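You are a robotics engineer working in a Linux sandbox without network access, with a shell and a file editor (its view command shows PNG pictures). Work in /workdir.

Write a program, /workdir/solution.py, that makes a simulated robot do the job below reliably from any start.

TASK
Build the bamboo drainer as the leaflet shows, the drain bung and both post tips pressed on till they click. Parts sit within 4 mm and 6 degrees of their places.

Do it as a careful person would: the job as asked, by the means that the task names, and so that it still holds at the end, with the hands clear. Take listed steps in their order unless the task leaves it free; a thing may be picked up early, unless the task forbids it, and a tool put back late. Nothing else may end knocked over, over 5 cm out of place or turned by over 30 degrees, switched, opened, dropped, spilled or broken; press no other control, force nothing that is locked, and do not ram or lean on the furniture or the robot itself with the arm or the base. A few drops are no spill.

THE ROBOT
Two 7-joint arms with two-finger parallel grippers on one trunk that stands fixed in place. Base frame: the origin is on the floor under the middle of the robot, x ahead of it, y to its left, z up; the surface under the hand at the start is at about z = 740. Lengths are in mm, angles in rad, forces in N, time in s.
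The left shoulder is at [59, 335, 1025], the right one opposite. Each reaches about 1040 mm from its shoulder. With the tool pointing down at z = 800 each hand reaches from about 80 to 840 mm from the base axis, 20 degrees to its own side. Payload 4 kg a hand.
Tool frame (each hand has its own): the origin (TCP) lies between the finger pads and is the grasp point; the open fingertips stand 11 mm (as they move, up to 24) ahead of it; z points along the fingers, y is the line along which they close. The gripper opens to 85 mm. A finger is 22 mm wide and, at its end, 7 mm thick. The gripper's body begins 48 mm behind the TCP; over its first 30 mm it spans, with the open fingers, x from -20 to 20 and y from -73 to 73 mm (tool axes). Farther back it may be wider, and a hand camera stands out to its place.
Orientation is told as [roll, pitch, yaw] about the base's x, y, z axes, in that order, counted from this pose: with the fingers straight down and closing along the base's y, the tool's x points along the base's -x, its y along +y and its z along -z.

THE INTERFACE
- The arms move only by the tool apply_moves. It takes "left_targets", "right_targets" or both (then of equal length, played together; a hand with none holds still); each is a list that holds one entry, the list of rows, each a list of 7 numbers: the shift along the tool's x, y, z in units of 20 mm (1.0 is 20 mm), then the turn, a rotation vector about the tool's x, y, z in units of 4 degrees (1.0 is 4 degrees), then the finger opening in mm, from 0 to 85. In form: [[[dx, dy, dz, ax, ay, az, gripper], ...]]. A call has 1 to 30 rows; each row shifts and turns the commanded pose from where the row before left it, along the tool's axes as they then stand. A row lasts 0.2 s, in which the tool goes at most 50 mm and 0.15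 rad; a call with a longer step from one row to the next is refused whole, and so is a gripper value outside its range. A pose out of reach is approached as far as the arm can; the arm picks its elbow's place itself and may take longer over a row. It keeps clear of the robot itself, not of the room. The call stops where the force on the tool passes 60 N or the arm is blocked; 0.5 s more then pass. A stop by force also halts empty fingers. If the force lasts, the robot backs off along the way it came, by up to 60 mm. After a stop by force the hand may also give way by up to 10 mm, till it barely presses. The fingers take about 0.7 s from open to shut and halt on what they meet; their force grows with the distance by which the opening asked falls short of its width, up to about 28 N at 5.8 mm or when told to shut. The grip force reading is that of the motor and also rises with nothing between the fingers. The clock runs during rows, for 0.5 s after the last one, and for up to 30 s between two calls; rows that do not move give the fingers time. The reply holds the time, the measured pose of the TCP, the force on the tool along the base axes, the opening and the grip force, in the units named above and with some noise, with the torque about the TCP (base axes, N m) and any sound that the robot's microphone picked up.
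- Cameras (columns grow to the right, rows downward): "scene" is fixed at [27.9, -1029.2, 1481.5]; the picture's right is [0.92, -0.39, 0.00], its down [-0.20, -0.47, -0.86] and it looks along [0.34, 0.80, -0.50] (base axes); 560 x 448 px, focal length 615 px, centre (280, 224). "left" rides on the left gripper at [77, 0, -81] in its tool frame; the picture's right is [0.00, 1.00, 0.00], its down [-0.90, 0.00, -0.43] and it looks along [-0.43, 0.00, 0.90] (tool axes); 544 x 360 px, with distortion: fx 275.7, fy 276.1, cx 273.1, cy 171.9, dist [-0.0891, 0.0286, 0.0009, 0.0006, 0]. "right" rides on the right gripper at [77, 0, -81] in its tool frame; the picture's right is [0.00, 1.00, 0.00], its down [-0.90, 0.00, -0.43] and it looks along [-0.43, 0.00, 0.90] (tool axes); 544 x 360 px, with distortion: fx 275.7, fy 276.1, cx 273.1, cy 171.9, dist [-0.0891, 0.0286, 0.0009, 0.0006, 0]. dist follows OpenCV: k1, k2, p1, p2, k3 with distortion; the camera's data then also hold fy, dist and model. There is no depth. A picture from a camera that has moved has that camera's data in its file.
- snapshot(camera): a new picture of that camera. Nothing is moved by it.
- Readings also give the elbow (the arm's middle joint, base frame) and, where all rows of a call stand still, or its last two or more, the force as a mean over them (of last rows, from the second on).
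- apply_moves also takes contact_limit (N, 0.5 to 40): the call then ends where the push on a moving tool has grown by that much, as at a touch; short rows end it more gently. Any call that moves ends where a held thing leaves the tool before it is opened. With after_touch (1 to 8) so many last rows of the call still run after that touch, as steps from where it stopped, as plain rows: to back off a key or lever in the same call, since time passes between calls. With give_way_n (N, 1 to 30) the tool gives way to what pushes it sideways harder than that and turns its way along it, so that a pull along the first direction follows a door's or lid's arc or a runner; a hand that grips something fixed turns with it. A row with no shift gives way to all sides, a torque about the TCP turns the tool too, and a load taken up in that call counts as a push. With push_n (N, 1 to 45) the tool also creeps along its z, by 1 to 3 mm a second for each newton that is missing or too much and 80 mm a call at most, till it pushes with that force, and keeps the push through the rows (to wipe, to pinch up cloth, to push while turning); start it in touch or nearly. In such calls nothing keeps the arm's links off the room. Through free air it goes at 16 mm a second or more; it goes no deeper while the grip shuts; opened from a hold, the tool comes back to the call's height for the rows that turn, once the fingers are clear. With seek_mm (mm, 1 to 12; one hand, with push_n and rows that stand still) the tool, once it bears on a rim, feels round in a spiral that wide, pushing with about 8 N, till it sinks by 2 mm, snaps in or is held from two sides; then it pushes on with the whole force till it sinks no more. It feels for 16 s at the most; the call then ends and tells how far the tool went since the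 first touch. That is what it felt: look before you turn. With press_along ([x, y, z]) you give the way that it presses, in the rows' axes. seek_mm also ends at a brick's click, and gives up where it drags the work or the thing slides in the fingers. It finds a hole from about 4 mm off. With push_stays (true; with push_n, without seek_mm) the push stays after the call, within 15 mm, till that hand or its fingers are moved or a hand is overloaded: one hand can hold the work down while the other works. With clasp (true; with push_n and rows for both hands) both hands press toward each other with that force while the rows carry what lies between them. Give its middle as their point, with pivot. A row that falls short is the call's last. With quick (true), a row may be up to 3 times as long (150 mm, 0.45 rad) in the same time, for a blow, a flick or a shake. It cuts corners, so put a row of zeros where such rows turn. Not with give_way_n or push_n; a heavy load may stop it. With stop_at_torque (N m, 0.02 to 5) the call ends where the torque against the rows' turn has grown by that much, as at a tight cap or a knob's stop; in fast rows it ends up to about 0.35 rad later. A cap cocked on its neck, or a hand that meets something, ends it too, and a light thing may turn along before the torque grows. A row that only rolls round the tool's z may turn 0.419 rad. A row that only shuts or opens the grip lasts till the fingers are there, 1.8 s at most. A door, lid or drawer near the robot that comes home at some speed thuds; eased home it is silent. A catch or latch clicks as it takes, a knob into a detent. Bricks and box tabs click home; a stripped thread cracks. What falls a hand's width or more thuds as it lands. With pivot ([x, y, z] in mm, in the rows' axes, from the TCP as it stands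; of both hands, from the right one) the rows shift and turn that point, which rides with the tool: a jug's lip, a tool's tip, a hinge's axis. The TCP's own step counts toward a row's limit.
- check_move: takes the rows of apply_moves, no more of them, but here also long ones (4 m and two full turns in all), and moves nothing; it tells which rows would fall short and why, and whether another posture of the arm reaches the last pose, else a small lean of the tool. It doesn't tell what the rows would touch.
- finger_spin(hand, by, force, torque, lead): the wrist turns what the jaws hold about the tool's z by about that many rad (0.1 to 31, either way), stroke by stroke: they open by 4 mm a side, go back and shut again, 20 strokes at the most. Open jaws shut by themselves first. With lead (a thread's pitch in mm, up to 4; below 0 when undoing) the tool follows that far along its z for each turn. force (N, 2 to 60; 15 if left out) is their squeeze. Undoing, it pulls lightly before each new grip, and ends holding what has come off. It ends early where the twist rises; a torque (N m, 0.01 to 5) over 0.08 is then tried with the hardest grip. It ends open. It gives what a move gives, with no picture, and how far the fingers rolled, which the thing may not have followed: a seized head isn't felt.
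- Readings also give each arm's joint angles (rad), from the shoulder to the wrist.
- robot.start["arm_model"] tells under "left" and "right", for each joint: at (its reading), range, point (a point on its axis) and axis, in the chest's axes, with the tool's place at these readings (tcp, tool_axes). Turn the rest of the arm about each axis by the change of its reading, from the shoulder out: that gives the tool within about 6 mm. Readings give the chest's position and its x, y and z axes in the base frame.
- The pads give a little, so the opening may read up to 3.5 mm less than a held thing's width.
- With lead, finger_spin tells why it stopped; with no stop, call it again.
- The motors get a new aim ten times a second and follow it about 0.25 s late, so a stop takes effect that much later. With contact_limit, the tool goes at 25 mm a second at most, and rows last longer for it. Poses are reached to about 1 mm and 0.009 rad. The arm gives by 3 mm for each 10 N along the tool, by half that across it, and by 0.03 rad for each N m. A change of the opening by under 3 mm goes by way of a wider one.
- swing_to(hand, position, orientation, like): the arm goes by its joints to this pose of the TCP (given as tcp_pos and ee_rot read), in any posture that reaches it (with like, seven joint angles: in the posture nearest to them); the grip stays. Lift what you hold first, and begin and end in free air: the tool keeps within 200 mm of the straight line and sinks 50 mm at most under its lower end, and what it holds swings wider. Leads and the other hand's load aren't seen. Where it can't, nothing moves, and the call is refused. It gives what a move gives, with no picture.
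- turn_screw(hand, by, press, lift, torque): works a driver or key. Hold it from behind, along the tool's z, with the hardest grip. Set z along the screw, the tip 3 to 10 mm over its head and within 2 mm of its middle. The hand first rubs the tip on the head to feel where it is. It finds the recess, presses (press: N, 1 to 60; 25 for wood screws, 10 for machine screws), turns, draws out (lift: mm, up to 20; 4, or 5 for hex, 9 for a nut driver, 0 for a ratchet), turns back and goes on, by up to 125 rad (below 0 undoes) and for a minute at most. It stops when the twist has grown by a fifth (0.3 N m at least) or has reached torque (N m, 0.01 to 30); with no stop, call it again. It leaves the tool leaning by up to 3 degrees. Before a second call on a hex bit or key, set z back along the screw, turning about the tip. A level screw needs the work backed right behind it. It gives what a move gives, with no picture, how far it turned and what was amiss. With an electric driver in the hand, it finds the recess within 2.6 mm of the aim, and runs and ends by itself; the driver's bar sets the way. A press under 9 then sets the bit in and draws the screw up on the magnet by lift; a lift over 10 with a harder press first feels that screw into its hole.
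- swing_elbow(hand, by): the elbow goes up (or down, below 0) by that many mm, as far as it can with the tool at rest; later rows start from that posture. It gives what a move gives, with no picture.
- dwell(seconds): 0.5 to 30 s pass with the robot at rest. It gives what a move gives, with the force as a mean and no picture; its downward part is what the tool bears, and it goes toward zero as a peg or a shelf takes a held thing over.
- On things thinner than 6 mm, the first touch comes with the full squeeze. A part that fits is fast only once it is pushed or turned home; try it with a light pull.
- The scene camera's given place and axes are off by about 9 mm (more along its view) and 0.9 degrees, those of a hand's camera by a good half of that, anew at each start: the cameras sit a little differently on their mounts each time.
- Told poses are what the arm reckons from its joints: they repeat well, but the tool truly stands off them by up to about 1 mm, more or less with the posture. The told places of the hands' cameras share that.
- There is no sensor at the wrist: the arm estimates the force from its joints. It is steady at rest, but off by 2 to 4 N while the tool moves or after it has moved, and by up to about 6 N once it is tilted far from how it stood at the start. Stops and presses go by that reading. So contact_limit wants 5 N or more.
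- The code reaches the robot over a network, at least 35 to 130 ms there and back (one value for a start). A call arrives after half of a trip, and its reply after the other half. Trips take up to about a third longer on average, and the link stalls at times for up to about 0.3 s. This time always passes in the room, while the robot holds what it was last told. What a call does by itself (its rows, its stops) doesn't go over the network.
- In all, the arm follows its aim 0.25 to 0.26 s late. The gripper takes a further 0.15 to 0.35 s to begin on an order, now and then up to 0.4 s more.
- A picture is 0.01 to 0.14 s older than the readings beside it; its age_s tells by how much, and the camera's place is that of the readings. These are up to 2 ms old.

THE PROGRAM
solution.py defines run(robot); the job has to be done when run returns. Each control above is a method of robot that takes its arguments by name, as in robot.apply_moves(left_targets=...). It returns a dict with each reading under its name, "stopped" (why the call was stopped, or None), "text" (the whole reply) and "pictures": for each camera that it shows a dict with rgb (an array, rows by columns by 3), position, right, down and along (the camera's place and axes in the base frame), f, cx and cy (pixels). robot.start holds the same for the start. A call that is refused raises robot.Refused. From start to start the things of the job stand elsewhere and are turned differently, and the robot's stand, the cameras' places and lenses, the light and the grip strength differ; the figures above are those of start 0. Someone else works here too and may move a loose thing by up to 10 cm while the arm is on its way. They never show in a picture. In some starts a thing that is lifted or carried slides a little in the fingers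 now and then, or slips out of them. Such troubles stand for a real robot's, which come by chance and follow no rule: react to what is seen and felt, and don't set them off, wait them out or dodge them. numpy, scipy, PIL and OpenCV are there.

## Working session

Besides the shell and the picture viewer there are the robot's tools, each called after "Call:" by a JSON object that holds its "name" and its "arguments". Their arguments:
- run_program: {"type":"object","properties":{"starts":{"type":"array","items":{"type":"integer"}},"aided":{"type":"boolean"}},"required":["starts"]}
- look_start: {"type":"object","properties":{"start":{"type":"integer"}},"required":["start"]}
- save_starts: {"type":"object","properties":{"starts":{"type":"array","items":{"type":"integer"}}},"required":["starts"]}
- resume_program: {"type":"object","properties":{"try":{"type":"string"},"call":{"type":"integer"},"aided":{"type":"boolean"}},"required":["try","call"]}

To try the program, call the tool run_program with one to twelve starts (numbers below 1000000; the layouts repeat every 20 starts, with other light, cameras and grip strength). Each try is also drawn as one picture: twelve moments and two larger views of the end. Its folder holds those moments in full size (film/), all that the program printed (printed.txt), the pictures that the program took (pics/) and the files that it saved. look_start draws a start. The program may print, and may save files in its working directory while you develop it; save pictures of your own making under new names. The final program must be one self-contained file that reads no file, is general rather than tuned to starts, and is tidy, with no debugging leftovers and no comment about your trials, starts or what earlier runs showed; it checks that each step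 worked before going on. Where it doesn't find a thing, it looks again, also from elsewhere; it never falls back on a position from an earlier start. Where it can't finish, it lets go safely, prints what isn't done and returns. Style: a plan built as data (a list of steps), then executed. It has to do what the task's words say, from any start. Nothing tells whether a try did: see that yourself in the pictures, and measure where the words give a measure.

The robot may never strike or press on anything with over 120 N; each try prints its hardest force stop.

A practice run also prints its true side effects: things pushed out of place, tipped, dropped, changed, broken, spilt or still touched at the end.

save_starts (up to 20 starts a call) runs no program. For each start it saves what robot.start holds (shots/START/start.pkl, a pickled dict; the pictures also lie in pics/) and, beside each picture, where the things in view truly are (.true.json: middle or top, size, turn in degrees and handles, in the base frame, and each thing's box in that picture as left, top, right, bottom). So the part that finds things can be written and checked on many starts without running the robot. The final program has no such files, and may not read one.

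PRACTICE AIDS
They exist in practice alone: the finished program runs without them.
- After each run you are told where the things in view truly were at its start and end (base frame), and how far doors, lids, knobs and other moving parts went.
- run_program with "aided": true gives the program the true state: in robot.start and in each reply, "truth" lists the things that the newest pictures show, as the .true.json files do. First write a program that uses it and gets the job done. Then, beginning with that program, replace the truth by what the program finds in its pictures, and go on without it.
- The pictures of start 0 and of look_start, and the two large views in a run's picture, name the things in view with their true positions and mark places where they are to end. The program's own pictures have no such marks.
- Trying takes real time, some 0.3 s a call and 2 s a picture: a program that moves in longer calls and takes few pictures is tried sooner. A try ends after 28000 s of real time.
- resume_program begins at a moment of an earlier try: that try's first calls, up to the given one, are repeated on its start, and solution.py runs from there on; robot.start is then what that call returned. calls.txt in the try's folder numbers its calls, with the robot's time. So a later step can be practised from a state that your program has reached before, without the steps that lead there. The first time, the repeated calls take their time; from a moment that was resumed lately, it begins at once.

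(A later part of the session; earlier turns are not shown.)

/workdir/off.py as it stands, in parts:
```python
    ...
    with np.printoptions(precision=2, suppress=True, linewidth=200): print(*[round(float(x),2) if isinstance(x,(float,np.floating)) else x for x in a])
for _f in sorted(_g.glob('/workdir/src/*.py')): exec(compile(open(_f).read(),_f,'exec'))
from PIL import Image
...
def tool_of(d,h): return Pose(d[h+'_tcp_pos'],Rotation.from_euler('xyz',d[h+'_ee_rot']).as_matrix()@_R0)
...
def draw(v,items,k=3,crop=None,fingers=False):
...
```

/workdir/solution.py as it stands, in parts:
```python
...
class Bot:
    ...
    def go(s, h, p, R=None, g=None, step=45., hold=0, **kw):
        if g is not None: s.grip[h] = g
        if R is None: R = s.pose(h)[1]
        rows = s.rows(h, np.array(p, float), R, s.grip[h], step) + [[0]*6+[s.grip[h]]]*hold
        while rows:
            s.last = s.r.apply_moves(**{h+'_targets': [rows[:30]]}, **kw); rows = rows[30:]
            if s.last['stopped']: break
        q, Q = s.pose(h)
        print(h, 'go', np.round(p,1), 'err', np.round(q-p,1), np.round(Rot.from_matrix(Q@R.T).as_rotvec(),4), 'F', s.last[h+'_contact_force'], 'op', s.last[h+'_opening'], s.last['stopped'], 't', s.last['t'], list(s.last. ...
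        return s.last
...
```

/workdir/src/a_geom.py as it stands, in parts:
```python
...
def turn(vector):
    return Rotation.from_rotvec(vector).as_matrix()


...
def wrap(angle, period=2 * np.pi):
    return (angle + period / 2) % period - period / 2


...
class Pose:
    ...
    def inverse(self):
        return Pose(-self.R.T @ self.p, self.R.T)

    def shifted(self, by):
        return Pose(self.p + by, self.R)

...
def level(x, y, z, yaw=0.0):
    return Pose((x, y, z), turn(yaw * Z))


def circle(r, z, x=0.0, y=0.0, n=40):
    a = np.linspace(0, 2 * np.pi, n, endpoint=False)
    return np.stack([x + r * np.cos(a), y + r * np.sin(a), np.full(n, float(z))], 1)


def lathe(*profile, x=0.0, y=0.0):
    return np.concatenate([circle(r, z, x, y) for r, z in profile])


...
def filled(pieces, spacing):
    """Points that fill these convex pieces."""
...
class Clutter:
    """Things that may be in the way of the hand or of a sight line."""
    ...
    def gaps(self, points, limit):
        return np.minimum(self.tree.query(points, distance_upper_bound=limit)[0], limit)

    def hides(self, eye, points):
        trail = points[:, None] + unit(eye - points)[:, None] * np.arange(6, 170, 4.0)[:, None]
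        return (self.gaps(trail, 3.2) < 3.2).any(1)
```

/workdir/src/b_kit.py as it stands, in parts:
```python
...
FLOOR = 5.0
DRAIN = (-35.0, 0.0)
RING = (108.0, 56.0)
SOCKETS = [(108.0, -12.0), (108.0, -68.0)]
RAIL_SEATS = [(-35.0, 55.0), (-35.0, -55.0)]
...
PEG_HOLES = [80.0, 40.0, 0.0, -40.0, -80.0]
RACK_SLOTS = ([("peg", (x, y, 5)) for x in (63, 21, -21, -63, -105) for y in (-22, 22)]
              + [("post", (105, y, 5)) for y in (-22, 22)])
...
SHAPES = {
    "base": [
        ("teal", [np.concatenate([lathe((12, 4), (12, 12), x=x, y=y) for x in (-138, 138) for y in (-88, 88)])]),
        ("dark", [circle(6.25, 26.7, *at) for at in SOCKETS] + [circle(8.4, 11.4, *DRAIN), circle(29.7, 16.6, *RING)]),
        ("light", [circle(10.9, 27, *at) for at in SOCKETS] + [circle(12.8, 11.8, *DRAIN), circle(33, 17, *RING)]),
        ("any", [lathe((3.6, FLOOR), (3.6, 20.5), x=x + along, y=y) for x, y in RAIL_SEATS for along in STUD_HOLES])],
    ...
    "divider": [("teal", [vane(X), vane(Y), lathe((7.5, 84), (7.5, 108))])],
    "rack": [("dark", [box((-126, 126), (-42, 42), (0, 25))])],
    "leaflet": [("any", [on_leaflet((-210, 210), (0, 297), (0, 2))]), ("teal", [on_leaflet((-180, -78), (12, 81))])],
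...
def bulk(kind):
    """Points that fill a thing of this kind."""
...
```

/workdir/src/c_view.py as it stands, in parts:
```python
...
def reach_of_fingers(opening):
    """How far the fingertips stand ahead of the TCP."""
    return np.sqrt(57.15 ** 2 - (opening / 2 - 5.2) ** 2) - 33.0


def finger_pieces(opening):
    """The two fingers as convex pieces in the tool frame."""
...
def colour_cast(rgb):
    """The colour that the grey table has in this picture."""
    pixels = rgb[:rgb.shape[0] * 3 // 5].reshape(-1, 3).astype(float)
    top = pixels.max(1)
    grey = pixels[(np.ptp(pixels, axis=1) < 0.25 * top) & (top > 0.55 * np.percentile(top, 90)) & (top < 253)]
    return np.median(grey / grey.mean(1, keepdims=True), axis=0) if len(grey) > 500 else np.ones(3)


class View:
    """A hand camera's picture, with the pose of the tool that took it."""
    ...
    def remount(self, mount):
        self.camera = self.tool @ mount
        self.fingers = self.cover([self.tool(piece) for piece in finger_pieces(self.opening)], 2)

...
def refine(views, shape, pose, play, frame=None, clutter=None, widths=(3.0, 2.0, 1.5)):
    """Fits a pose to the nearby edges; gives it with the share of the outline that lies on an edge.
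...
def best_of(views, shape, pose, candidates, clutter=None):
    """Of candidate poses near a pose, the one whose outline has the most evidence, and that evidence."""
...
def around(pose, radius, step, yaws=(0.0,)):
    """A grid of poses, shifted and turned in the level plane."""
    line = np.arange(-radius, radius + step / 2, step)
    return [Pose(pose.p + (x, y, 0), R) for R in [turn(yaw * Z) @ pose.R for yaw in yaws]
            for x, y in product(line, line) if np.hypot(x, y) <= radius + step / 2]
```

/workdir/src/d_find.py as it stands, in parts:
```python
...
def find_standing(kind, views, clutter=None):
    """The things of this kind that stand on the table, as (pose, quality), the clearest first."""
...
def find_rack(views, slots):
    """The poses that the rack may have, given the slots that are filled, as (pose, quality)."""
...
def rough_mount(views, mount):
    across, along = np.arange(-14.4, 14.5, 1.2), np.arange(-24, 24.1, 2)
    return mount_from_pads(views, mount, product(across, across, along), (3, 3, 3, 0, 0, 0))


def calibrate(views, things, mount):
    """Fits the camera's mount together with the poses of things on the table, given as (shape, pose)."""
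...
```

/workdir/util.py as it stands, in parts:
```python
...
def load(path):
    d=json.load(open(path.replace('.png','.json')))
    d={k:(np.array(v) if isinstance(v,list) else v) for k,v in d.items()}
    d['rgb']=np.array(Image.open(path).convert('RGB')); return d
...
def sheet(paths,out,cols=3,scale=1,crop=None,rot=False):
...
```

View /workdir/tmp/a.png

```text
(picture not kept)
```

```bash
cd /workdir && cat > src/e_arm.py <<'E'


# ---------------------------------------------------------------- the arms

DOWN = np.diag([-1.0, 1.0, -1.0])
TOUCH = 7.0


class Trouble(Exception):
    """Something did not go as it should."""


def facing(yaw, lean=0.0):
    """The axes of a tool that points down, leaning about the line along which it closes."""
    return turn(yaw * Z) @ turn(lean * Y) @ DOWN


class Arm:
    def __init__(self, robot, name):
        self.robot, self.name, self.reply = robot, name, robot.start
        self.side = 1 if name == "left" else -1
        self.shoulder = np.add(robot.start["chest position"], robot.start["arm_model"][name]["point"][1])
        self.offset = np.zeros(3)
        self.asked = 85.0
        picture = robot.start["pictures"][name]
        axes = np.array([picture[axis] for axis in ("right", "down", "along")]).T
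        self.mount = self.pose.inverse() @ Pose(picture["position"], Rotation.from_matrix(axes).as_matrix())
        self.cast = colour_cast(picture["rgb"])

    def reading(self, name):
        return np.array(self.reply[f"{self.name}_{name}"], float)

    @property
    def pose(self):
        axes = Rotation.from_euler("xyz", self.reading("ee_rot")).as_matrix() @ DOWN
        return Pose(self.reading("tcp_pos") + self.offset, axes)

    @property
    def opening(self):
        return float(self.reading("opening"))

    def wrist(self, pose):
        return pose((0, 0, -310)) - self.shoulder

    def bearing(self, pose):
        return np.arctan2(*self.wrist(pose)[1::-1])

    def middle_yaw(self, pose):
        """The tool's yaw at which the last joint is in the middle of its range."""
        return self.bearing(pose) + self.side * 160 * DEG

    def angles(self, pose, last_joint=0.0):
        """Roll, pitch and yaw, with as many full turns in the yaw as fit the last joint."""
        roll, pitch, yaw = Rotation.from_matrix(pose.R @ DOWN).as_euler("xyz")
        near = self.middle_yaw(pose) - self.side * last_joint
        return np.array([roll, pitch, near + wrap(yaw - near)])

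    def strain(self, pose):
        """How awkward a pose is: under 1 is easy, over 10 is at the arm's limits."""
        span = np.linalg.norm(self.wrist(pose))
        twist = self.side * (self.angles(pose)[2] - self.middle_yaw(pose)) / DEG
        return (max(285 - span, span - 690, 0) / 12) ** 2 + (max(abs(twist) - 150, 0) / 7) ** 2 + abs(twist + 100) / 150

    def way(self, goal, pace):
        """The poses from here to a goal, this far apart at most."""
        start = self.pose
        begin, end = self.angles(start, self.reading("joint angles")[6]), self.angles(goal)
        count = 1 + int(max(np.linalg.norm(goal.p - start.p) / pace, np.abs(end - begin).sum() / 0.14))
        return [Pose(start.p + share * (goal.p - start.p),
                     Rotation.from_euler("xyz", begin + share * (end - begin)).as_matrix() @ DOWN)
                for share in np.linspace(0, 1, count + 1)]

    def play(self, rows, **options):
        """Sends rows of shifts and turns; gives the reason of a stop, if there was one."""
        rows = [[*map(float, row), self.asked] for row in rows]
        for first in range(0, len(rows), 30):
            self.reply = self.robot.apply_moves(**{f"{self.name}_targets": [rows[first:first + 30]]}, **options)
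            if self.reply["stopped"]:
                dbg("   stopped:", self.reply["stopped"][:110])  # dbg
                return self.reply["stopped"]
        return None

    def move(self, goal, pace=40.0, **options):
        way = self.way(goal, pace)
        steps = [here.inverse() @ there for here, there in zip(way, way[1:])]
        rows = [np.r_[step.p / 20, Rotation.from_matrix(step.R).as_rotvec() / (4 * DEG)] for step in steps]
        return self.play(rows, **options)

    def go(self, goal, pace=40.0, **options):
        """Moves through what should be free air."""
        stop = self.move(goal, pace, **options)
        if stop or np.linalg.norm(self.pose.p - goal.p) > 15:
            raise Trouble(f"the {self.name} hand did not get to its place ({stop or 'out of reach'})")

    def grip(self, opening):
        self.asked = float(min(opening, 85))
        self.play([np.zeros(6)] * 2)

    def press(self, direction, force, **options):
        along = [float(value) for value in self.pose.R.T @ direction]
        return self.play([np.zeros(6)] * 8, push_n=force, press_along=along, **options)

    def look(self):
        picture = self.robot.snapshot(camera=self.name)["pictures"][self.name]
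        return View(picture, self.pose, self.opening, self.mount, self.cast)
E
cat > src/f_plan.py <<'E'


# ---------------------------------------------------------------- the plan

@dataclass(frozen=True)
class Part:
    """How a kind of part is held and fitted. Heights count from its foot."""
    width: float            # between the pads
    low: float              # the height of the fingertips
    top: float
    depth: float            # how far it goes into, or over, what takes it
    force: float = 15.0     # the push that seats it
    clicks: bool = False
    period: float = 0.0     # the turn after which it looks the same; 0 if it is round


PARTS = {
    "bung": Part(14, 13, 26, depth=7, force=35, clicks=True),
    "rail": Part(24, 5, 22, depth=16, period=np.pi),
    "peg": Part(12, 60, 90, depth=18),
    "cup": Part(58.6, 59, 88, depth=12),
    "divider": Part(15, 90, 108, depth=85, force=8, period=np.pi / 2),
    "post": Part(12, 95, 125, depth=22),
    "tip": Part(22, 4, 20, depth=13, force=35, clicks=True),
}


@dataclass(frozen=True)
class Step:
    """Set a part of this kind on its host, with its foot at this place in the host's frame."""
    name: str
    kind: str
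    host: str
    seat: tuple


RAILS = ["cup-side rail", "other rail"]
PLAN = [
    Step("drain bung", "bung", "base", (*DRAIN, FLOOR)),
    *[Step(rail, "rail", "base", (*at, FLOOR)) for rail, at in zip(RAILS, RAIL_SEATS)],
    *[Step(f"peg {i} of the {rail}", "peg", rail, (x, 0, 4)) for rail in RAILS for i, x in enumerate(PEG_HOLES, 1)],
    Step("cup", "cup", "base", (*RING, FLOOR)),
    Step("divider", "divider", "cup", (0, 0, 3)),
    *[Step(f"post {i}", "post", "base", (*at, FLOOR)) for i, at in enumerate(SOCKETS, 1)],
    *[Step(f"tip of post {i}", "tip", f"post {i}", (0, 0, 112)) for i in (1, 2)],
]


# ---------------------------------------------------------------- choosing how to hold a part

def opening_for(kind):
    return min(PARTS[kind].width + 16, 85)


@lru_cache(None)
def hand_body(opening):
    """Points that fill the fingers, and points that fill the palm, the wrist and the camera."""
    rest = [box((-20, 20), (-38, 38), (-78, -48)), lathe((42, -78), (48, -190), (48, -310)),
            box((35, 108), (-24, 24), (-115, -68))]
    return filled(finger_pieces(opening), 8.0), filled(rest, 14.0)


def crowding(tool, opening, clutter):
    """How little room the hand has: 0 is plenty, 30 is a touch."""
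    fingers, rest = hand_body(opening)
    room = min(clutter.gaps(tool(fingers), 16).min() / 16, clutter.gaps(tool(rest), 30).min() / 30)
    return 30 * (1 - room) ** 3


def grasps(kind):
    """The ways to hold a part, as (cost, the tool's pose in the part's frame), the plainest first."""
    part, found = PARTS[kind], []
    middle = (part.low + part.top) / 2
    twists = np.r_[0:90:15] * DEG if kind == "divider" else [np.pi / 2 * (kind != "rail")]
    offsets = (0, -20, 20, -40, 40, -60, 60) if kind == "rail" else [0]
    for lean, twist, offset in product(np.r_[-21:22:7] * DEG, twists, offsets):
        pads = Pose((offset, 0, middle + 9 * abs(lean)), facing(twist, lean))
        tool = pads @ Pose((0, 0, middle - part.low - reach_of_fingers(part.width)))
        found.append((8 * abs(lean) + abs(offset) / 30, tool))
    return sorted(found, key=lambda grasp: grasp[0])


def easiest_turn(arm, kind, pose, grasp, clutter):
    """Of the poses in which a part looks the same, the one that suits this grasp best, as (cost, pose)."""
    options = [pose @ level(0, 0, 0, yaw) for yaw in np.arange(0, 6.28, PARTS[kind].period or 15 * DEG)]
    strains = [max(arm.strain((option @ grasp).shifted(rise * Z)) for rise in (0, 110)) for option in options]
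    best = (np.inf, pose)
    for i in np.argsort(strains):
        if strains[i] < best[0]:
            tool = options[i] @ grasp
            hidden = clutter.hides(tool(arm.mount.p) + 40 * Z, pose(circle(8, PARTS[kind].depth + 8, n=6))).mean()
            cost = strains[i] + crowding(tool, opening_for(kind), clutter) + 2 * hidden
            best = min(best, (cost, options[i]), key=lambda option: option[0])
    return best


def choose_grasp(arms, kind, pose, seat, clutter):
    """The arm and the tool's pose with which a part is best taken from its pose to its seat."""
    lowest, choice = np.inf, None
    for (cost, grasp), arm in product(grasps(kind), arms):
        cost += 0.3 * arms.index(arm)
        if cost < lowest:
            taking, turned = easiest_turn(arm, kind, pose, grasp, clutter)
            cost += taking + easiest_turn(arm, kind, seat, grasp, clutter)[0]
            if cost < lowest:
                lowest, choice = cost, (arm, turned @ grasp)
    dbg("  grasp", kind, choice[0].name, lowest, choice[1].p, choice[0].angles(choice[1]) / DEG)  # dbg
    return choice
E
cat > src/g_job.py <<'E'


# ---------------------------------------------------------------- the things on the table

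class Thing:
    """A thing whose pose follows its host: another thing, an arm, or None for the table."""

    def __init__(self, kind, pose, host=None):
        self.kind, self.host = kind, host
        self.pose = pose

    @property
    def pose(self):
        return self.host.pose @ self.local if self.host else self.local

    @pose.setter
    def pose(self, pose):
        self.local = self.host.pose.inverse() @ pose if self.host else pose

    def hand_to(self, host):
        pose, self.host = self.pose, host
        self.pose = pose


LOOSE = {"base": 1, "rail": 2, "cup": 1, "divider": 1, "tip": 2, "bung": 1}
OVERVIEW = TABLE + 340


class Job:
    def __init__(self, robot):
        self.arms = [Arm(robot, "right"), Arm(robot, "left")]
        self.things, self.built = [], {}

    @property
    def arm(self):
        """The arm that is at work."""
        return self.arms[0]

    def clutter(self, *but):
        return Clutter([thing.pose(bulk(thing.kind)) for thing in self.things if thing not in but])

    # ------------------------------------------------------------ moving about

    def travel(self, goal):
        """Takes the hand up as far as the way needs, across, and down to a pose."""
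        arm, held = self.arm, [thing for thing in self.things if thing.host is self.arm]
        body = np.concatenate([*hand_body(round(arm.opening)), *[thing.local(bulk(thing.kind)) for thing in held]])[::2]
        clutter, way = self.clutter(*held), arm.way(goal, 20)

        def raised(pose, z):
            return pose.shifted(max(z - pose.p[2], 0) * Z)

        z = min(way[0].p[2], goal.p[2])
        for pose in way:
            while z < OVERVIEW and (clutter.gaps(raised(pose, z)(body), 20).min() < 20
                                    or raised(pose, z)(body)[:, 2].min() < TABLE + 45):
                z += 10
        if z > way[0].p[2] + 3:
            arm.go(raised(way[0], z))
        arm.go(raised(goal, z))
        if z > goal.p[2] + 3:
            arm.go(goal, 10, contact_limit=TOUCH)
        dbg("   travel z", z - TABLE, "j", arm.reading("joint angles"), "elbow", arm.reading("elbow")[2])  # dbg

    def park(self):
        self.travel(Pose((380, self.arm.side * 560, OVERVIEW), facing(self.arm.side * 60 * DEG)))

    def use(self, arm):
        if arm is not self.arm:
            self.park()
            self.arms.reverse()

    def look_from(self, x, y, z, twist=10 * DEG):
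        place = Pose((x, y, z), DOWN)
        yaw = self.arm.side * max(self.arm.side * self.arm.bearing(place) + twist, 0)
        self.travel(Pose(place.p, facing(yaw)))
        return self.arm.look()

    # ------------------------------------------------------------ looking

    def survey(self):
        views = []
        for arm in self.arms[::-1]:
            self.use(arm)
            seen = [self.look_from(x, arm.side * y, OVERVIEW) for x, y in ((330, 320), (560, 320), (560, 70), (330, 70))]
            arm.mount = rough_mount(seen, arm.mount)
            for view in seen:
                view.remount(arm.mount)
            base, quality = find_standing("base", seen)[0]
            rails = [pose for pose, quality in find_standing("rail", seen)[:2] if quality > 0.55]
            close = [self.look_from(*(base.p[:2] - (40, 0)), TABLE + height, twist * DEG)
                     for height, twist in ((250, 30), (250, 115), (250, 200), (160, 200), (160, 115), (160, 30))]
            marks = [(SHAPES["base"][1:], base)] + [(SHAPES["rail"], rail) for rail in rails]
            arm.mount, poses = calibrate(seen + close, marks, arm.mount)
            if not views:
                middle = np.r_[poses[0].p[:2], TABLE]
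            arm.offset = middle - poses[0].p
            dbg("calibrated", arm.name, quality, arm.mount.p, arm.offset, poses[0].p, poses[0].yaw / DEG)  # dbg
            for view in seen + close[:3]:
                view.tool = view.tool.shifted(arm.offset)
                view.remount(arm.mount)
            views += seen + close[:2]
        for kind, count in {**LOOSE, "leaflet": 1}.items():
            found = find_standing(kind, views, self.clutter())
            dbg(" found", kind, *[(pose.p[:2].round(), round(quality, 2)) for pose, quality in found[:count + 1]])  # dbg
            self.things += [Thing(kind, pose) for pose, quality in found[:count]]
        pose, quality = find_rack(views, RACK_SLOTS)[0]
        dbg(" found rack", pose.p, quality)  # dbg
        rack = Thing("rack", pose)
        self.things += [rack] + [Thing(kind, rack.pose @ Pose(at), rack) for kind, at in RACK_SLOTS]
        self.built["base"] = self.things[0]

    def locate(self, thing, views, play=(2, 2, 0.3, 0, 0, 0.02)):
        """Fits a thing near where it should be; gives the fit's quality."""
        shape, clutter, before = SHAPES[thing.kind], self.clutter(thing), thing.pose
        guess, _ = best_of(views, shape, before, around(before, 4, 1), clutter)
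        pose, quality = refine(views, shape[thing.kind == "base":], guess, play, clutter=clutter)
        if quality > 0.35:
            thing.pose = pose
        note("locate", thing.kind, views[0], pose, before, quality)  # dbg
        return quality

    def measure_held(self, thing, view):
        before, frame = thing.pose, self.arm.pose @ Pose((0, 0, 10))
        twist = 0.02 * bool(PARTS[thing.kind].period)
        pose, quality = refine([view], SHAPES[thing.kind], before, (1, 0.5, 0.7, 0.004, 0.015, twist), frame,
                               widths=(5, 3, 2, 1.5))
        note("held", thing.kind, view, pose, before, quality, frame)  # dbg
        thing.pose = pose
        return quality

    # ------------------------------------------------------------ building

    def seat(self, step):
        return self.built[step.host].pose @ Pose(step.seat)

    def pick(self, step):
        part = PARTS[step.kind]
        thing = next(t for t in self.things if t.kind == step.kind and t not in self.built.values())
        arm, tool = choose_grasp(self.arms, thing.kind, thing.pose, self.seat(step), self.clutter(thing))
        grasp = thing.pose.inverse() @ tool
        self.use(arm)
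        arm.asked = opening_for(thing.kind)
        self.travel(tool.shifted((part.top - part.low + 26) * Z))
        view = arm.look()
        self.locate(thing, [view])
        arm.go((thing.pose @ grasp).shifted((part.top - part.low + 3) * Z), 5, contact_limit=TOUCH)
        arm.go(thing.pose @ grasp, 5, contact_limit=TOUCH)
        miss = (thing.pose @ grasp).inverse() @ arm.pose
        arm.grip(0)
        dbg("   shut", arm.opening, "miss", miss.p, "force", arm.reading("contact_force"))  # dbg
        if abs(arm.opening - part.width) > 2:
            raise Trouble(f"the fingers shut to {arm.opening:.0f} mm on the {thing.kind}")
        miss = (thing.pose @ grasp).inverse() @ arm.pose
        miss = Pose(miss.p * (1, 0, 1), turn(Rotation.from_matrix(miss.R).as_rotvec() * Y))
        thing.host, thing.local = arm, (grasp @ miss).inverse()
        arm.go(arm.pose.shifted(30 * Z), 10)
        return thing

    def place(self, thing, step):
        arm, part, host = self.arm, PARTS[step.kind], self.built[step.host]
        turned = easiest_turn(arm, thing.kind, self.seat(step), thing.local.inverse(), self.clutter(thing))[1]
        spin = self.seat(step).inverse() @ turned

        def over_seat(height):
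            return self.seat(step) @ Pose(height * Z) @ spin @ thing.local.inverse()

        def tell(what):  # dbg
            dbg("  ", what, (self.seat(step).inverse() @ thing.pose).p, "F", arm.reading("contact_force"), arm.opening, extra(arm.reply))  # dbg

        self.travel(over_seat(part.depth + 22))
        view = arm.look()
        self.measure_held(thing, view)
        self.locate(host, [view])
        for gap in (10, 3):
            arm.go(over_seat(part.depth + gap), 4, contact_limit=TOUCH)
            tell("above")  # dbg
        arm.move(over_seat(-3), 2, contact_limit=TOUCH)
        tell("down")  # dbg
        if (self.seat(step).inverse() @ thing.pose).p[2] > part.depth - 3:
            arm.press(-Z, part.force, seek_mm=4)
            tell("seek")  # dbg
        else:
            arm.press(-Z, part.force)
            tell("press")  # dbg
        self.measure_held(thing, arm.look())  # dbg
        thing.hand_to(host)
        thing.local = Pose(step.seat)
        arm.grip(opening_for(thing.kind))
        arm.go(arm.pose.shifted((part.top - part.low + 20) * Z), 10)
        self.locate(thing, [arm.look()], (0.5, 0.5, 3, 0.01, 0.01, 0.02))
        self.built[step.name] = thing

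    def carry_out(self, step):
        dbg("STEP", step.name)  # dbg
        self.place(self.pick(step), step)


def run(robot):
    job, steps = Job(robot), list(PLAN)
    try:
        job.survey()
        steps = dev_steps(job, steps)  # dbg
        while steps:
            job.carry_out(steps[0])
            steps.pop(0)
            checkpoint(job)  # dbg
    except (Trouble, robot.Refused) as why:
        print(f"Stopped: {why}. Not done: {', '.join(step.name for step in steps)}.")
        return
    job.park()
E
cat > devlog.py <<'E'


# ---- practice only: record every call and reply
import pickle as _pk, traceback as _tb, sys as _sys, base64 as _b64, re as _re, time as _time
class _Rec:
    def __init__(s, r):
        s._r = r; s.start = r.start; s.Refused = r.Refused; s.log = [('start', {}, s._slim(r.start))]
    def _slim(s, d):
        d = dict(d); d['pictures'] = {k: {a: b for a, b in v.items() if a != 'rgb'} for k, v in (d.get('pictures') or {}).items()}
        return d
    def __getattr__(s, n):
        def f(**k):
            d = getattr(s._r, n)(**k); s.log.append((n, k, s._slim(d))); _S['n'] = len(s.log)-1+_S['n0']
            if 't' in d: _S['t'] = d['t']
            if 'truth' in d: _S['truth'] = d['truth']
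            return d
        return f
_S = {'n': 0, 'n0': 0, 't': 0, 'f': None, 'notes': [], 'cps': {}}
def dbg(*a):
    with np.printoptions(precision=2, suppress=True, linewidth=200):
        print(f"[{_S['n']} {_S['t']:.0f}s]", *[round(float(x), 2) if isinstance(x, (float, np.floating)) else x for x in a], file=_S['f'] or _sys.stdout, flush=True)
def extra(reply):
    return ' | '.join(l[:200] for l in reply['text'].split('\n') if l and not _re.match(r'(left_|right_|t:|chest)', l))[:400]
def _pp(p): return (p.p.tolist(), p.R.tolist())
def _up(t): return Pose(t[0], np.array(t[1]))
def note(what, kind, view, pose, before, quality, frame=None):
    frame = frame or Pose(before.p)
    d = frame.inverse() @ pose @ before.inverse() @ frame
    dbg('  ', what, kind, 'q', quality, 'd', d.p, Rotation.from_matrix(d.R).as_rotvec()/DEG, 'at', pose.p.round(1))
    _S['notes'].append(dict(n=_S['n'], what=what, kind=kind, pose=_pp(pose), before=_pp(before), q=quality, state=_state(_S['job'])))
def _state(job):
    def ref(h): return None if h is None else h.name if isinstance(h, Arm) else job.things.index(h)
    return dict(arms=[(a.name, _pp(a.mount), a.offset.tolist(), a.cast.tolist(), a.asked) for a in job.arms],
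                things=[(t.kind, _pp(t.local), ref(t.host)) for t in job.things], built={k: ref(t) for k, t in job.built.items()})
def _restore(job, st):
    job.arms.sort(key=lambda a: a.name != st['arms'][0][0])
    for a, (n, m, o, c, asked) in zip(job.arms, st['arms']): a.mount, a.offset, a.cast, a.asked = _up(m), np.array(o), np.array(c), asked
    job.things[:] = [Thing(k, _up(p)) for k, p, h in st['things']]
    for t, (k, p, h) in zip(job.things, st['things']):
        t.host = None if h is None else job.things[h] if isinstance(h, int) else next(a for a in job.arms if a.name == h)
    job.built.clear(); job.built.update({k: job.things[i] for k, i in st['built'].items()})
def checkpoint(job):
    _S['cps'][_S['n']] = _state(job); dbg('checkpoint', _S['n'], 'cpu', _time.process_time())
def dev_steps(job, steps):
    checkpoint(job)
    return [s for s in steps if s.name not in job.built and _re.search(_DEV.get('only', ''), s.name)]
_run = run
_init = Job.__init__
def _init2(self, robot):
    _init(self, robot); _S['job'] = self
Job.__init__ = _init2
def run(robot):
    rec = _Rec(robot); _S['f'] = open('log.txt', 'w')
    if 'state' in _DEV:
        st, first = _pk.loads(_b64.b64decode(_DEV['state'])); _S['n0'] = _S['n'] = _DEV['n']
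        for p in first['pictures'].values(): p['rgb'] = np.zeros((9, 9, 3))
        rec.start = {**first, **robot.start, 'pictures': first['pictures']}
        rec.start.update({k: v for k, v in rec.dwell(seconds=0.5).items() if k != 'pictures'})
        Job.survey = lambda job: _restore(job, st)
    try:
        _run(rec)
    except Exception:
        _tb.print_exc(file=_S['f']); print('CRASH', _tb.format_exc()[-600:])
    finally:
        _pk.dump(rec.log, open('calls.pkl', 'wb')); _pk.dump({k: _S[k] for k in ('notes', 'cps', 'n0')}, open('notes.pkl', 'wb')); _S['f'].close()
E
cat > build.py <<'E'
"""build.py [final] [only=regex] [resume=RUN:CALL] [extra=file]"""
import sys, glob, pickle, base64, re
a = dict(x.split('=', 1) if '=' in x else (x, 1) for x in sys.argv[1:])
src = ''.join(open(f).read() for f in sorted(glob.glob('/workdir/src/*.py')))
if 'final' in a:
    src = ''.join(l for l in src.splitlines(True) if not l.rstrip().endswith('# dbg'))
    src = re.sub(r'\n\n\n+( +)', r'\n\n\1', src)
else:
    dev = {k: a[k] for k in ('only',) if k in a}
    if 'resume' in a:
        run, n = a['resume'].split(':'); n = int(n)
        N = pickle.load(open(f'runs/{run}/notes.pkl', 'rb'))
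        st = N['cps'].get(n) or [x for x in N['notes'] if x['n'] <= n][-1]['state']
        first = pickle.load(open('shots/0/start.pkl', 'rb'))
        for p in first['pictures'].values(): del p['rgb']
        dev.update(n=n, state=base64.b64encode(pickle.dumps((st, first))).decode())
    src += f'\n_DEV = {dev!r}\n' + open('devlog.py').read() + (open(a['extra']).read() if 'extra' in a else '')
compile(src, 'solution.py', 'exec')
open('/workdir/solution.py', 'w').write(src); print(len(src.splitlines()), 'lines')
E
sed -i 's/box((-126, 126), (-42, 42), (0, 25))/box((-127, 127), (-42, 42), (0, 24.5))/' src/b_kit.py
python build.py 'only=bung|^cup|^other rail|peg [12] of the cup|divider|post' && python -m pyflakes solution.py 2>&1 | head
python - <<'E'
import pickle
L=pickle.load(open('/workdir/runs/007_start0/calls.pkl','rb'))
print(L[3][2]['text'])
E
```

```text
1050 lines
python3.13: No module named pyflakes
Traceback (most recent call last):
  File "<stdin>", line 2, in <module>
FileNotFoundError: [Errno 2] No such file or directory: '/workdir/runs/007_start0/calls.pkl'
```

Call:
{"name": "run_program", "arguments": {"starts": [0], "aided": true}}

```text
start 0: the program ran to its end; ended at 121 s after 59 calls; force stops 0; side effects: none; picture: runs/009_start0/film.png
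truly, at the start (base frame, mm): drainer base middle [550.0, -83.0, 753.0], turned -88.0 degrees; bamboo rail middle [288.0, 35.0, 751.0], turned -86.0 degrees; bamboo rail middle [372.0, -12.0, 751.0], turned -105.0 degrees; bamboo peg middle [383.0, 218.0, 790.0], turned -82.0 degrees; bamboo peg middle [425.0, 224.0, 790.0], turned -82.0 degrees; bamboo peg middle [466.0, 230.0, 790.0], turned -82.0 degrees; bamboo peg middle [508.0, 235.0, 790.0], turned -82.0 degrees; bamboo peg middle [550.0, 241.0, 790.0], turned -82.0 degrees; bamboo peg middle [389.0, 175.0, 790.0], turned -82.0 degrees; bamboo peg middle [431.0, 180.0, 790.0], turned -82.0 degrees; bamboo peg middle [472.0, 186.0, 790.0], turned -82.0 degrees; bamboo peg middle [514.0, 192.0, 790.0], turned -82.0 degrees; bamboo peg middle [556.0, 198.0, 790.0], turned -82.0 degrees; glass post middle [591.0, 247.0, 807.0], turned -82.0 degrees; glass post middle [597.0, 203.0, 807.0], turned -82.0 degrees; cutlery cup middle [625.0, -313.0, 784.0], turned 163.0 degrees
truly, at the end (base frame, mm): drainer base middle [551.0, -81.0, 753.0], turned -88.0 degrees; bamboo rail middle [288.0, 35.0, 751.0], turned -86.0 degrees; bamboo rail middle [372.0, -12.0, 751.0], turned -105.0 degrees; bamboo peg middle [383.0, 218.0, 790.0], turned -82.0 degrees; bamboo peg middle [425.0, 224.0, 790.0], turned -82.0 degrees; bamboo peg middle [466.0, 230.0, 790.0], turned -82.0 degrees; bamboo peg middle [508.0, 235.0, 790.0], turned -82.0 degrees; bamboo peg middle [550.0, 241.0, 790.0], turned -82.0 degrees; bamboo peg middle [389.0, 175.0, 790.0], turned -82.0 degrees; bamboo peg middle [431.0, 180.0, 790.0], turned -82.0 degrees; bamboo peg middle [472.0, 186.0, 790.0], turned -82.0 degrees; bamboo peg middle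 [514.0, 192.0, 790.0], turned -82.0 degrees; bamboo peg middle [556.0, 198.0, 790.0], turned -82.0 degrees; glass post middle [591.0, 247.0, 807.0], turned -82.0 degrees; glass post middle [597.0, 203.0, 807.0], turned -82.0 degrees; cutlery cup middle [625.0, -313.0, 784.0], turned 163.0 degrees
Stopped: the right hand did not get to its place (out of reach). Not done: drain bung, cup-side rail, other rail, peg 1 of the cup-side rail, peg 2 of the cup-side rail, cup, divider, post 1, post 2, tip of post 1, tip of post 2.
```

```bash
cd /workdir; cat runs/009_start0/log.txt | cut -c1-330 | tail -42; python - <<'E'
import pickle
L=pickle.load(open('/workdir/runs/009_start0/calls.pkl','rb'))
print(L[-4][2]['text']); print(L[-1][2]['text'])
E
```

```text
[10 20s]    travel z 250.0 j [ 0.55  0.84 -0.53  0.85  0.38  1.54  2.21] elbow 1308.9
[12 23s]    travel z 250.0 j [ 0.63  0.8  -0.28  0.86  0.19  1.5   1.03] elbow 1320.0
[14 27s]    travel z 249.2 j [ 0.75  0.78  0.02  0.87 -0.02  1.49 -0.33] elbow 1325.0
[16 28s]    travel z 160.0 j [ 0.76  0.83  0.05  1.06 -0.04  1.25 -0.33] elbow 1309.0
[18 31s]    travel z 159.9 j [ 0.61  0.85 -0.3   1.05  0.24  1.26  1.  ] elbow 1303.0
[20 34s]    travel z 160.0 j [ 0.5   0.91 -0.58  1.04  0.46  1.31  2.14] elbow 1287.1
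[21 34s] calibrated left 0.64 [ 76.77   0.52 -78.85] [ 0.    0.   -0.74] [551.8  -82.6  740.74] -87.69
[22 40s]    travel z 158.66 j [-0.83  0.21 -0.25  1.52  0.05  1.42  2.67] elbow 1437.0
[23 42s]    travel z 339.8 j [-0.52 -0.09 -0.48  1.82 -0.04  1.4   3.06] elbow 1444.2
[25 45s]    travel z 340.0 j [-0.26  0.51 -0.5   1.14  0.24  1.55  2.81] elbow 1393.9
[27 47s]    travel z 339.5 j [ 0.27  0.69 -0.53  0.82  0.33  1.69  2.48] elbow 1350.0
[29 49s]    travel z 340.0 j [ 0.23  0.2  -0.66  1.57  0.13  1.41  2.24] elbow 1438.0
[31 57s]    travel z 250.0 j [ 0.2   0.59 -0.53  1.31  0.29  1.32  2.4 ] elbow 1376.1
[33 61s]    travel z 250.0 j [ 0.39  0.55 -0.19  1.32  0.1   1.29  1.07] elbow 1385.0
[35 64s]    travel z 248.3 j [ 0.6   0.53  0.17  1.33 -0.09  1.29 -0.27] elbow 1388.0
[37 66s]    travel z 160.0 j [ 0.59  0.62  0.15  1.48 -0.1   1.05 -0.26] elbow 1367.0
[39 69s]    travel z 160.0 j [ 0.35  0.63 -0.24  1.48  0.16  1.05  1.02] elbow 1365.1
[41 72s]    travel z 160.0 j [ 0.15  0.71 -0.61  1.46  0.42  1.11  2.29] elbow 1347.1
[42 72s] calibrated right 0.84 [ 80.34   1.29 -89.74] [ 0.93 -0.14  0.97] [550.87 -82.45 739.03] -87.63
[42 72s]  found base (array([552., -83.]), 0.81)
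[42 72s]  found rail (array([374., -12.]), 0.99) (array([289.,  35.]), 0.94)
[42 72s]  found cup (array([ 627., -314.]), 0.68) (array([561., 585.]), 0.37)
[42 72s]  found divider (array([ 303., -191.]), 0.63) (array([ 475., -174.]), 0.07)
[42 72s]  found tip (array([ 394., -190.]), 1.0) (array([ 412., -346.]), 0.92) (array([327., 579.]), 0.37)
[42 72s]  found bung (array([ 486., -333.]), 0.82) (array([349., 576.]), 0.61)
[42 72s]  found leaflet (array([ 710., -170.]), 0.66) (array([ 471., -164.]), 0.28)
[42 72s]  found rack [491.61 210.88 740.  ] 0.74
[42 72s] checkpoint 42 cpu 33.82
[42 72s] STEP drain bung
[42 72s]   grasp bung right 4.34 [ 486.8  -334.58  778.09] [  0.     7.   -65.07]
[43 99s]    travel z 77.09 j [-0.33  0.66 -0.36  1.83  0.15  0.75  1.92] elbow 1359.0
[44 99s]    locate bung q 1.0 d [ 0.67 -1.03 -5.84] [0.   0.   0.01] at [ 486.6 -333.7  734.2]
[47 104s]    shut 13.9 miss [ 0.22  0.26 -0.39] force [ 0.8 -2.   5.1]
[51 110s]    travel z 93.07 j [ 0.25  0.9  -0.41  1.31  0.25  1.02  1.74] elbow 1288.0
[52 110s]    held bung q 0.64 d [-0.52 -0.33 -1.41] [-0.01 -0.03 -0.  ] at [550.1 -47.9 775.3]
[52 110s]    locate base q 0.85 d [-0.23  0.13 -1.13] [ 0.    0.   -0.06] at [551.4 -82.7 738.9]
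[53 112s]    above [ 0.18  0.54 17.75] F [ 0.6 -2.1 -0.3] 13.9 right joints allow a turn about the tool's z of: [5.585, -1.745]
[54 112s]    above [-0.14  0.47  9.82] F [ 1.5 -2.3 -1.4] 13.9 right joints allow a turn about the tool's z of: [5.585, -1.745]
[55 115s]    stopped: stopped in row 7 (right hand): the force on the tool changed by as much as was asked; the commanded pose now l
[55 115s]    down [ 0.84 -0.    1.94] F [ 1.1 -2.8 -0.2] 13.9 right joints allow a turn about the tool's z of: [5.585, -1.745] | stopped in row 7 (right hand): the force on the tool changed by as much as was asked; the commanded pose now lies on the row's line, as far along as the tool got
[56 117s]    press [-0.35  1.91 -3.87] F [ -9.  -10.5  35.5] 13.9 right joints allow a turn about the tool's z of: [5.585, -1.745] | heard: snap
[57 117s]    held bung q 1.0 d [-0.44 -0.07  0.09] [-0.01 -0.25  0.  ] at [552.2 -47.7 739.9]
t: 117.0
left_tcp_pos: [375.5, 560.2, 1080.1]
left_ee_rot: [-0.002, 0.003, 1.049]
left_contact_force: [0.9, -0.6, 0.6]
left_mean force: [0.97, -0.17, 0.29]
left_ft_torque: [0.05, -0.17, -0.03]
left_opening: 85.2
left_finger_force: 0.1
left_joint angles: [-0.833, 0.208, -0.251, 1.522, 0.051, 1.421, 2.672]
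left_elbow: [113.1, 397.0, 1437.0]
right_tcp_pos: [552.8, -48.4, 778.7]
right_ee_rot: [-0.001, 0.113, -0.743]
right_contact_force: [-9.0, -10.5, 35.5]
right_mean force: [-5.37, -8.49, 25.14]
right_ft_torque: [0.17, 0.25, -0.01]
right_opening: 13.9
right_finger_force: 28.1
right_joint angles: [0.255, 0.962, -0.401, 1.312, 0.269, 0.963, 1.737]
right_elbow: [394.1, -249.1, 1267.0]
right joints allow a turn about the tool's z of: [5.585, -1.745]
chest position: [-0.8, -0.1, 1024.8]
chest axes: [[1.0, 0.0, 0.0008], [0.0, 1.0, 0.0001], [-0.0008, -0.0001, 1.0]]
heard: snap
t: 121.3
left_tcp_pos: [376.5, 560.1, 1079.7]
left_ee_rot: [0.0, 0.003, 1.049]
left_contact_force: [-0.7, -0.1, 0.5]
left_ft_torque: [-0.02, -0.37, -0.04]
left_opening: 85.2
left_finger_force: 0.1
left_joint angles: [-0.833, 0.208, -0.251, 1.522, 0.051, 1.421, 2.672]
left_elbow: [113.1, 397.0, 1437.0]
right_tcp_pos: [551.1, -48.5, 790.3]
right_ee_rot: [-0.003, 0.119, -0.745]
right_contact_force: [0.9, -1.9, -1.5]
right_ft_torque: [0.29, 0.21, 0.01]
right_opening: 29.5
right_finger_force: 0.1
right_joint angles: [0.248, 0.944, -0.414, 1.311, 0.264, 0.988, 1.738]
right_elbow: [389.8, -252.0, 1273.8]
right joints allow a turn about the tool's z of: [5.585, -1.745]
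chest position: [0.1, 0.1, 1024.9]
chest axes: [[1.0, 0.0, 0.0], [0.0, 1.0, 0.0], [0.0, 0.0, 1.0]]
```

```bash
cd /workdir
cat > tmp/x_dims.py <<'E'
def dev_steps(job, steps):
    for kind in ('bung','tip','divider','cup'):
        t=[t for t in job.things if t.kind==kind][-1]
        top=PARTS[kind].top
        for yaw,ahead,z in ((-20,0,35),(-110,0,35),(-110,-130,25),(-200,0,35),(-200,-130,25)):
            R=facing(yaw*DEG)
            if kind=='cup' and yaw==-200 and ahead: R=facing(-160*DEG)
            p=t.pose.p+R@(ahead,0,0)+(max(top,70 if ahead else 0)+z)*Z
            if ahead: p[2]=max(p[2],TABLE+140) if crowding(Pose(p,R),85,job.clutter())>3 else p[2]
            job.travel(Pose(p,R)); v=job.arm.look(); note('dims',kind,v,t.pose,t.pose,0)
    return []
E
python build.py resume=009_start0:42 extra=tmp/x_dims.py
cat >> off.py <<'E'

def _up(t): return Pose(t[0],np.array(t[1]))
def note(*a,**k): pass
class Run:
    def __init__(s,run):
        s.dir=_g.glob(f'/workdir/runs/{run}')[0]; s.log=pickle.load(open(s.dir+'/calls.pkl','rb')); N=pickle.load(open(s.dir+'/notes.pkl','rb')); s.notes=N['notes']; s.n0=N['n0']; s.cps=N['cps']; s.files={}
        for h in ('left','right'):
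            fs=sorted(_g.glob(f'{s.dir}/pics/*_{h}.png'),key=lambda f:int(f.split('/')[-1].split('_')[0]))
            cs=[i+s.n0 for i,(n,k,d) in enumerate(s.log) if n=='snapshot' and k['camera']==h]
            fs=[f for f in fs if not f.split('/')[-1].startswith('000')]
            s.files.update({c:(h,f) for c,f in zip(cs,fs)})
    def state(s,n):
        c=[x['state'] for x in s.notes if x['n']<=n]; return c[-1] if c else (s.notes[0]['state'] if s.notes else list(s.cps.values())[0])
    def view(s,n):
        h,f=s.files[n]; i=n-s.n0; p=dict(s.log[i][2]['pictures'][h]); p['rgb']=np.array(Image.open(f).convert('RGB'))
        last=next(d for _,_,d in s.log[i::-1] if h+'_tcp_pos' in d); a=next(a for a in s.state(n)['arms'] if a[0]==h)
        v=View(p,tool_of(last,h).shifted(np.array(a[2])),last[h+'_opening'],_up(a[1]),np.array(a[3])); v.pic=p; v.hand=h; v.n=n; return v
    def things(s,x):
        st=x['state']; v=s.view(max(n for n in s.files if n<=x['n'])); T=[Thing(k,_up(p)) for k,p,h in st['things']]
        for t,(k,p,h) in zip(T,st['things']): t.host=None if h is None else T[h] if isinstance(h,int) else Thing('arm',v.tool)
        return T
    def show(s,sel,out='tmp/a.png',k=2,crop=400,cols=4):
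        ims=[]
        for x in s.notes:
            if sel(x) and x['n'] in s.files:
                im=draw(s.view(x['n']),[(x['kind'],_up(x['pose']))],k,crop); cv2.putText(im,f"{x['n']} {x['what']} {x['kind']} {x['q']:.2f}",(3,14),0,.5,(255,255,0),1); ims.append(im)
        if out: sheet(ims,out,cols)
        return ims
E
```

```text
1061 lines
```

Call:
{"name": "resume_program", "arguments": {"try": "009_start0", "call": 42}}

```text
start 0: the program ran to its end; ended at 136 s after 43 calls; force stops 0; side effects: none; picture: runs/010_start0/film.png
truly, at the start (base frame, mm): drainer base middle [550.0, -83.0, 753.0], turned -88.0 degrees; bamboo rail middle [288.0, 35.0, 751.0], turned -86.0 degrees; bamboo rail middle [372.0, -12.0, 751.0], turned -105.0 degrees; bamboo peg middle [383.0, 218.0, 790.0], turned -82.0 degrees; bamboo peg middle [425.0, 224.0, 790.0], turned -82.0 degrees; bamboo peg middle [466.0, 230.0, 790.0], turned -82.0 degrees; bamboo peg middle [508.0, 235.0, 790.0], turned -82.0 degrees; bamboo peg middle [550.0, 241.0, 790.0], turned -82.0 degrees; bamboo peg middle [389.0, 175.0, 790.0], turned -82.0 degrees; bamboo peg middle [431.0, 180.0, 790.0], turned -82.0 degrees; bamboo peg middle [472.0, 186.0, 790.0], turned -82.0 degrees; bamboo peg middle [514.0, 192.0, 790.0], turned -82.0 degrees; bamboo peg middle [556.0, 198.0, 790.0], turned -82.0 degrees; glass post middle [591.0, 247.0, 807.0], turned -82.0 degrees; glass post middle [597.0, 203.0, 807.0], turned -82.0 degrees; cutlery cup middle [625.0, -313.0, 784.0], turned 163.0 degrees
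truly, at the end (base frame, mm): drainer base middle [550.0, -83.0, 753.0], turned -88.0 degrees; bamboo rail middle [288.0, 35.0, 751.0], turned -86.0 degrees; bamboo rail middle [372.0, -12.0, 751.0], turned -105.0 degrees; bamboo peg middle [383.0, 218.0, 790.0], turned -82.0 degrees; bamboo peg middle [425.0, 224.0, 790.0], turned -82.0 degrees; bamboo peg middle [466.0, 230.0, 790.0], turned -82.0 degrees; bamboo peg middle [508.0, 235.0, 790.0], turned -82.0 degrees; bamboo peg middle [550.0, 241.0, 790.0], turned -82.0 degrees; bamboo peg middle [389.0, 175.0, 790.0], turned -82.0 degrees; bamboo peg middle [431.0, 180.0, 790.0], turned -82.0 degrees; bamboo peg middle [472.0, 186.0, 790.0], turned -82.0 degrees; bamboo peg middle [514.0, 192.0, 790.0], turned -82.0 degrees; bamboo peg middle [556.0, 198.0, 790.0], turned -82.0 degrees; glass post middle [591.0, 247.0, 807.0], turned -82.0 degrees; glass post middle [597.0, 203.0, 807.0], turned -82.0 degrees; cutlery cup middle [625.0, -313.0, 784.0], turned 163.0 degrees
```

```bash
cd /workdir; tail -3 runs/010_start0/log.txt; python - <<'E'
from off import *
r=Run('010*')
ims=[]
for kind,k in (('bung',6),('tip',6),('divider',2),('cup',2)):
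    xs=[x for x in r.notes if x['kind']==kind]; vs=[r.view(x['n']) for x in xs]
    p,q=refine(vs,SHAPES[kind],_up(xs[0]['pose']),ON_TABLE); print(kind,p.p,q)
    ims+=[draw(v,[(kind,p)],k,320) for v in vs]
sheet(ims,'tmp/a.png',5)
E
```

```text
[83 132s]    travel z 113.0 j [-0.11  0.55 -0.06  1.8   0.05  0.79  0.38] elbow 1383.0
[84 132s]    dims cup q 0 d [0. 0. 0.] [0. 0. 0.] at [ 626.9 -313.8  740. ]
[85 136s]    travel z 113.67 j [-0.91  0.22 -0.35  1.52  0.07  1.41  2.64] elbow 1436.1Traceback (most recent call last):
  File "<stdin>", line 6, in <module>
NameError: name '_up' is not defined
```

View /workdir/tmp/a.png

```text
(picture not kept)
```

```bash
cd /workdir && sed -i 's/_up(/up(/g' off.py && rm tmp/a.png; python - <<'E'
from off import *
r=Run('010*')
ims=[]
for kind,k in (('bung',5),('tip',5),('divider',2),('cup',2)):
    xs=[x for x in r.notes if x['kind']==kind]; vs=[r.view(x['n']) for x in xs]
    p,q=refine(vs,SHAPES[kind],up(xs[0]['pose']),ON_TABLE); print(kind,p.p,q)
    ims+=[draw(v,[(kind,p)],k,290) for v in vs]
sheet(ims,'tmp/a.png',5)
E
```

```text
bung [ 486.24 -332.53  740.  ] 0.3703714477562765
tip [ 412.45 -345.48  740.  ] 0.3333333333333333
divider [ 302.59 -189.23  740.  ] 0.1547425389289856
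cup [ 626.61 -313.87  740.  ] 0.37152600288391113
```

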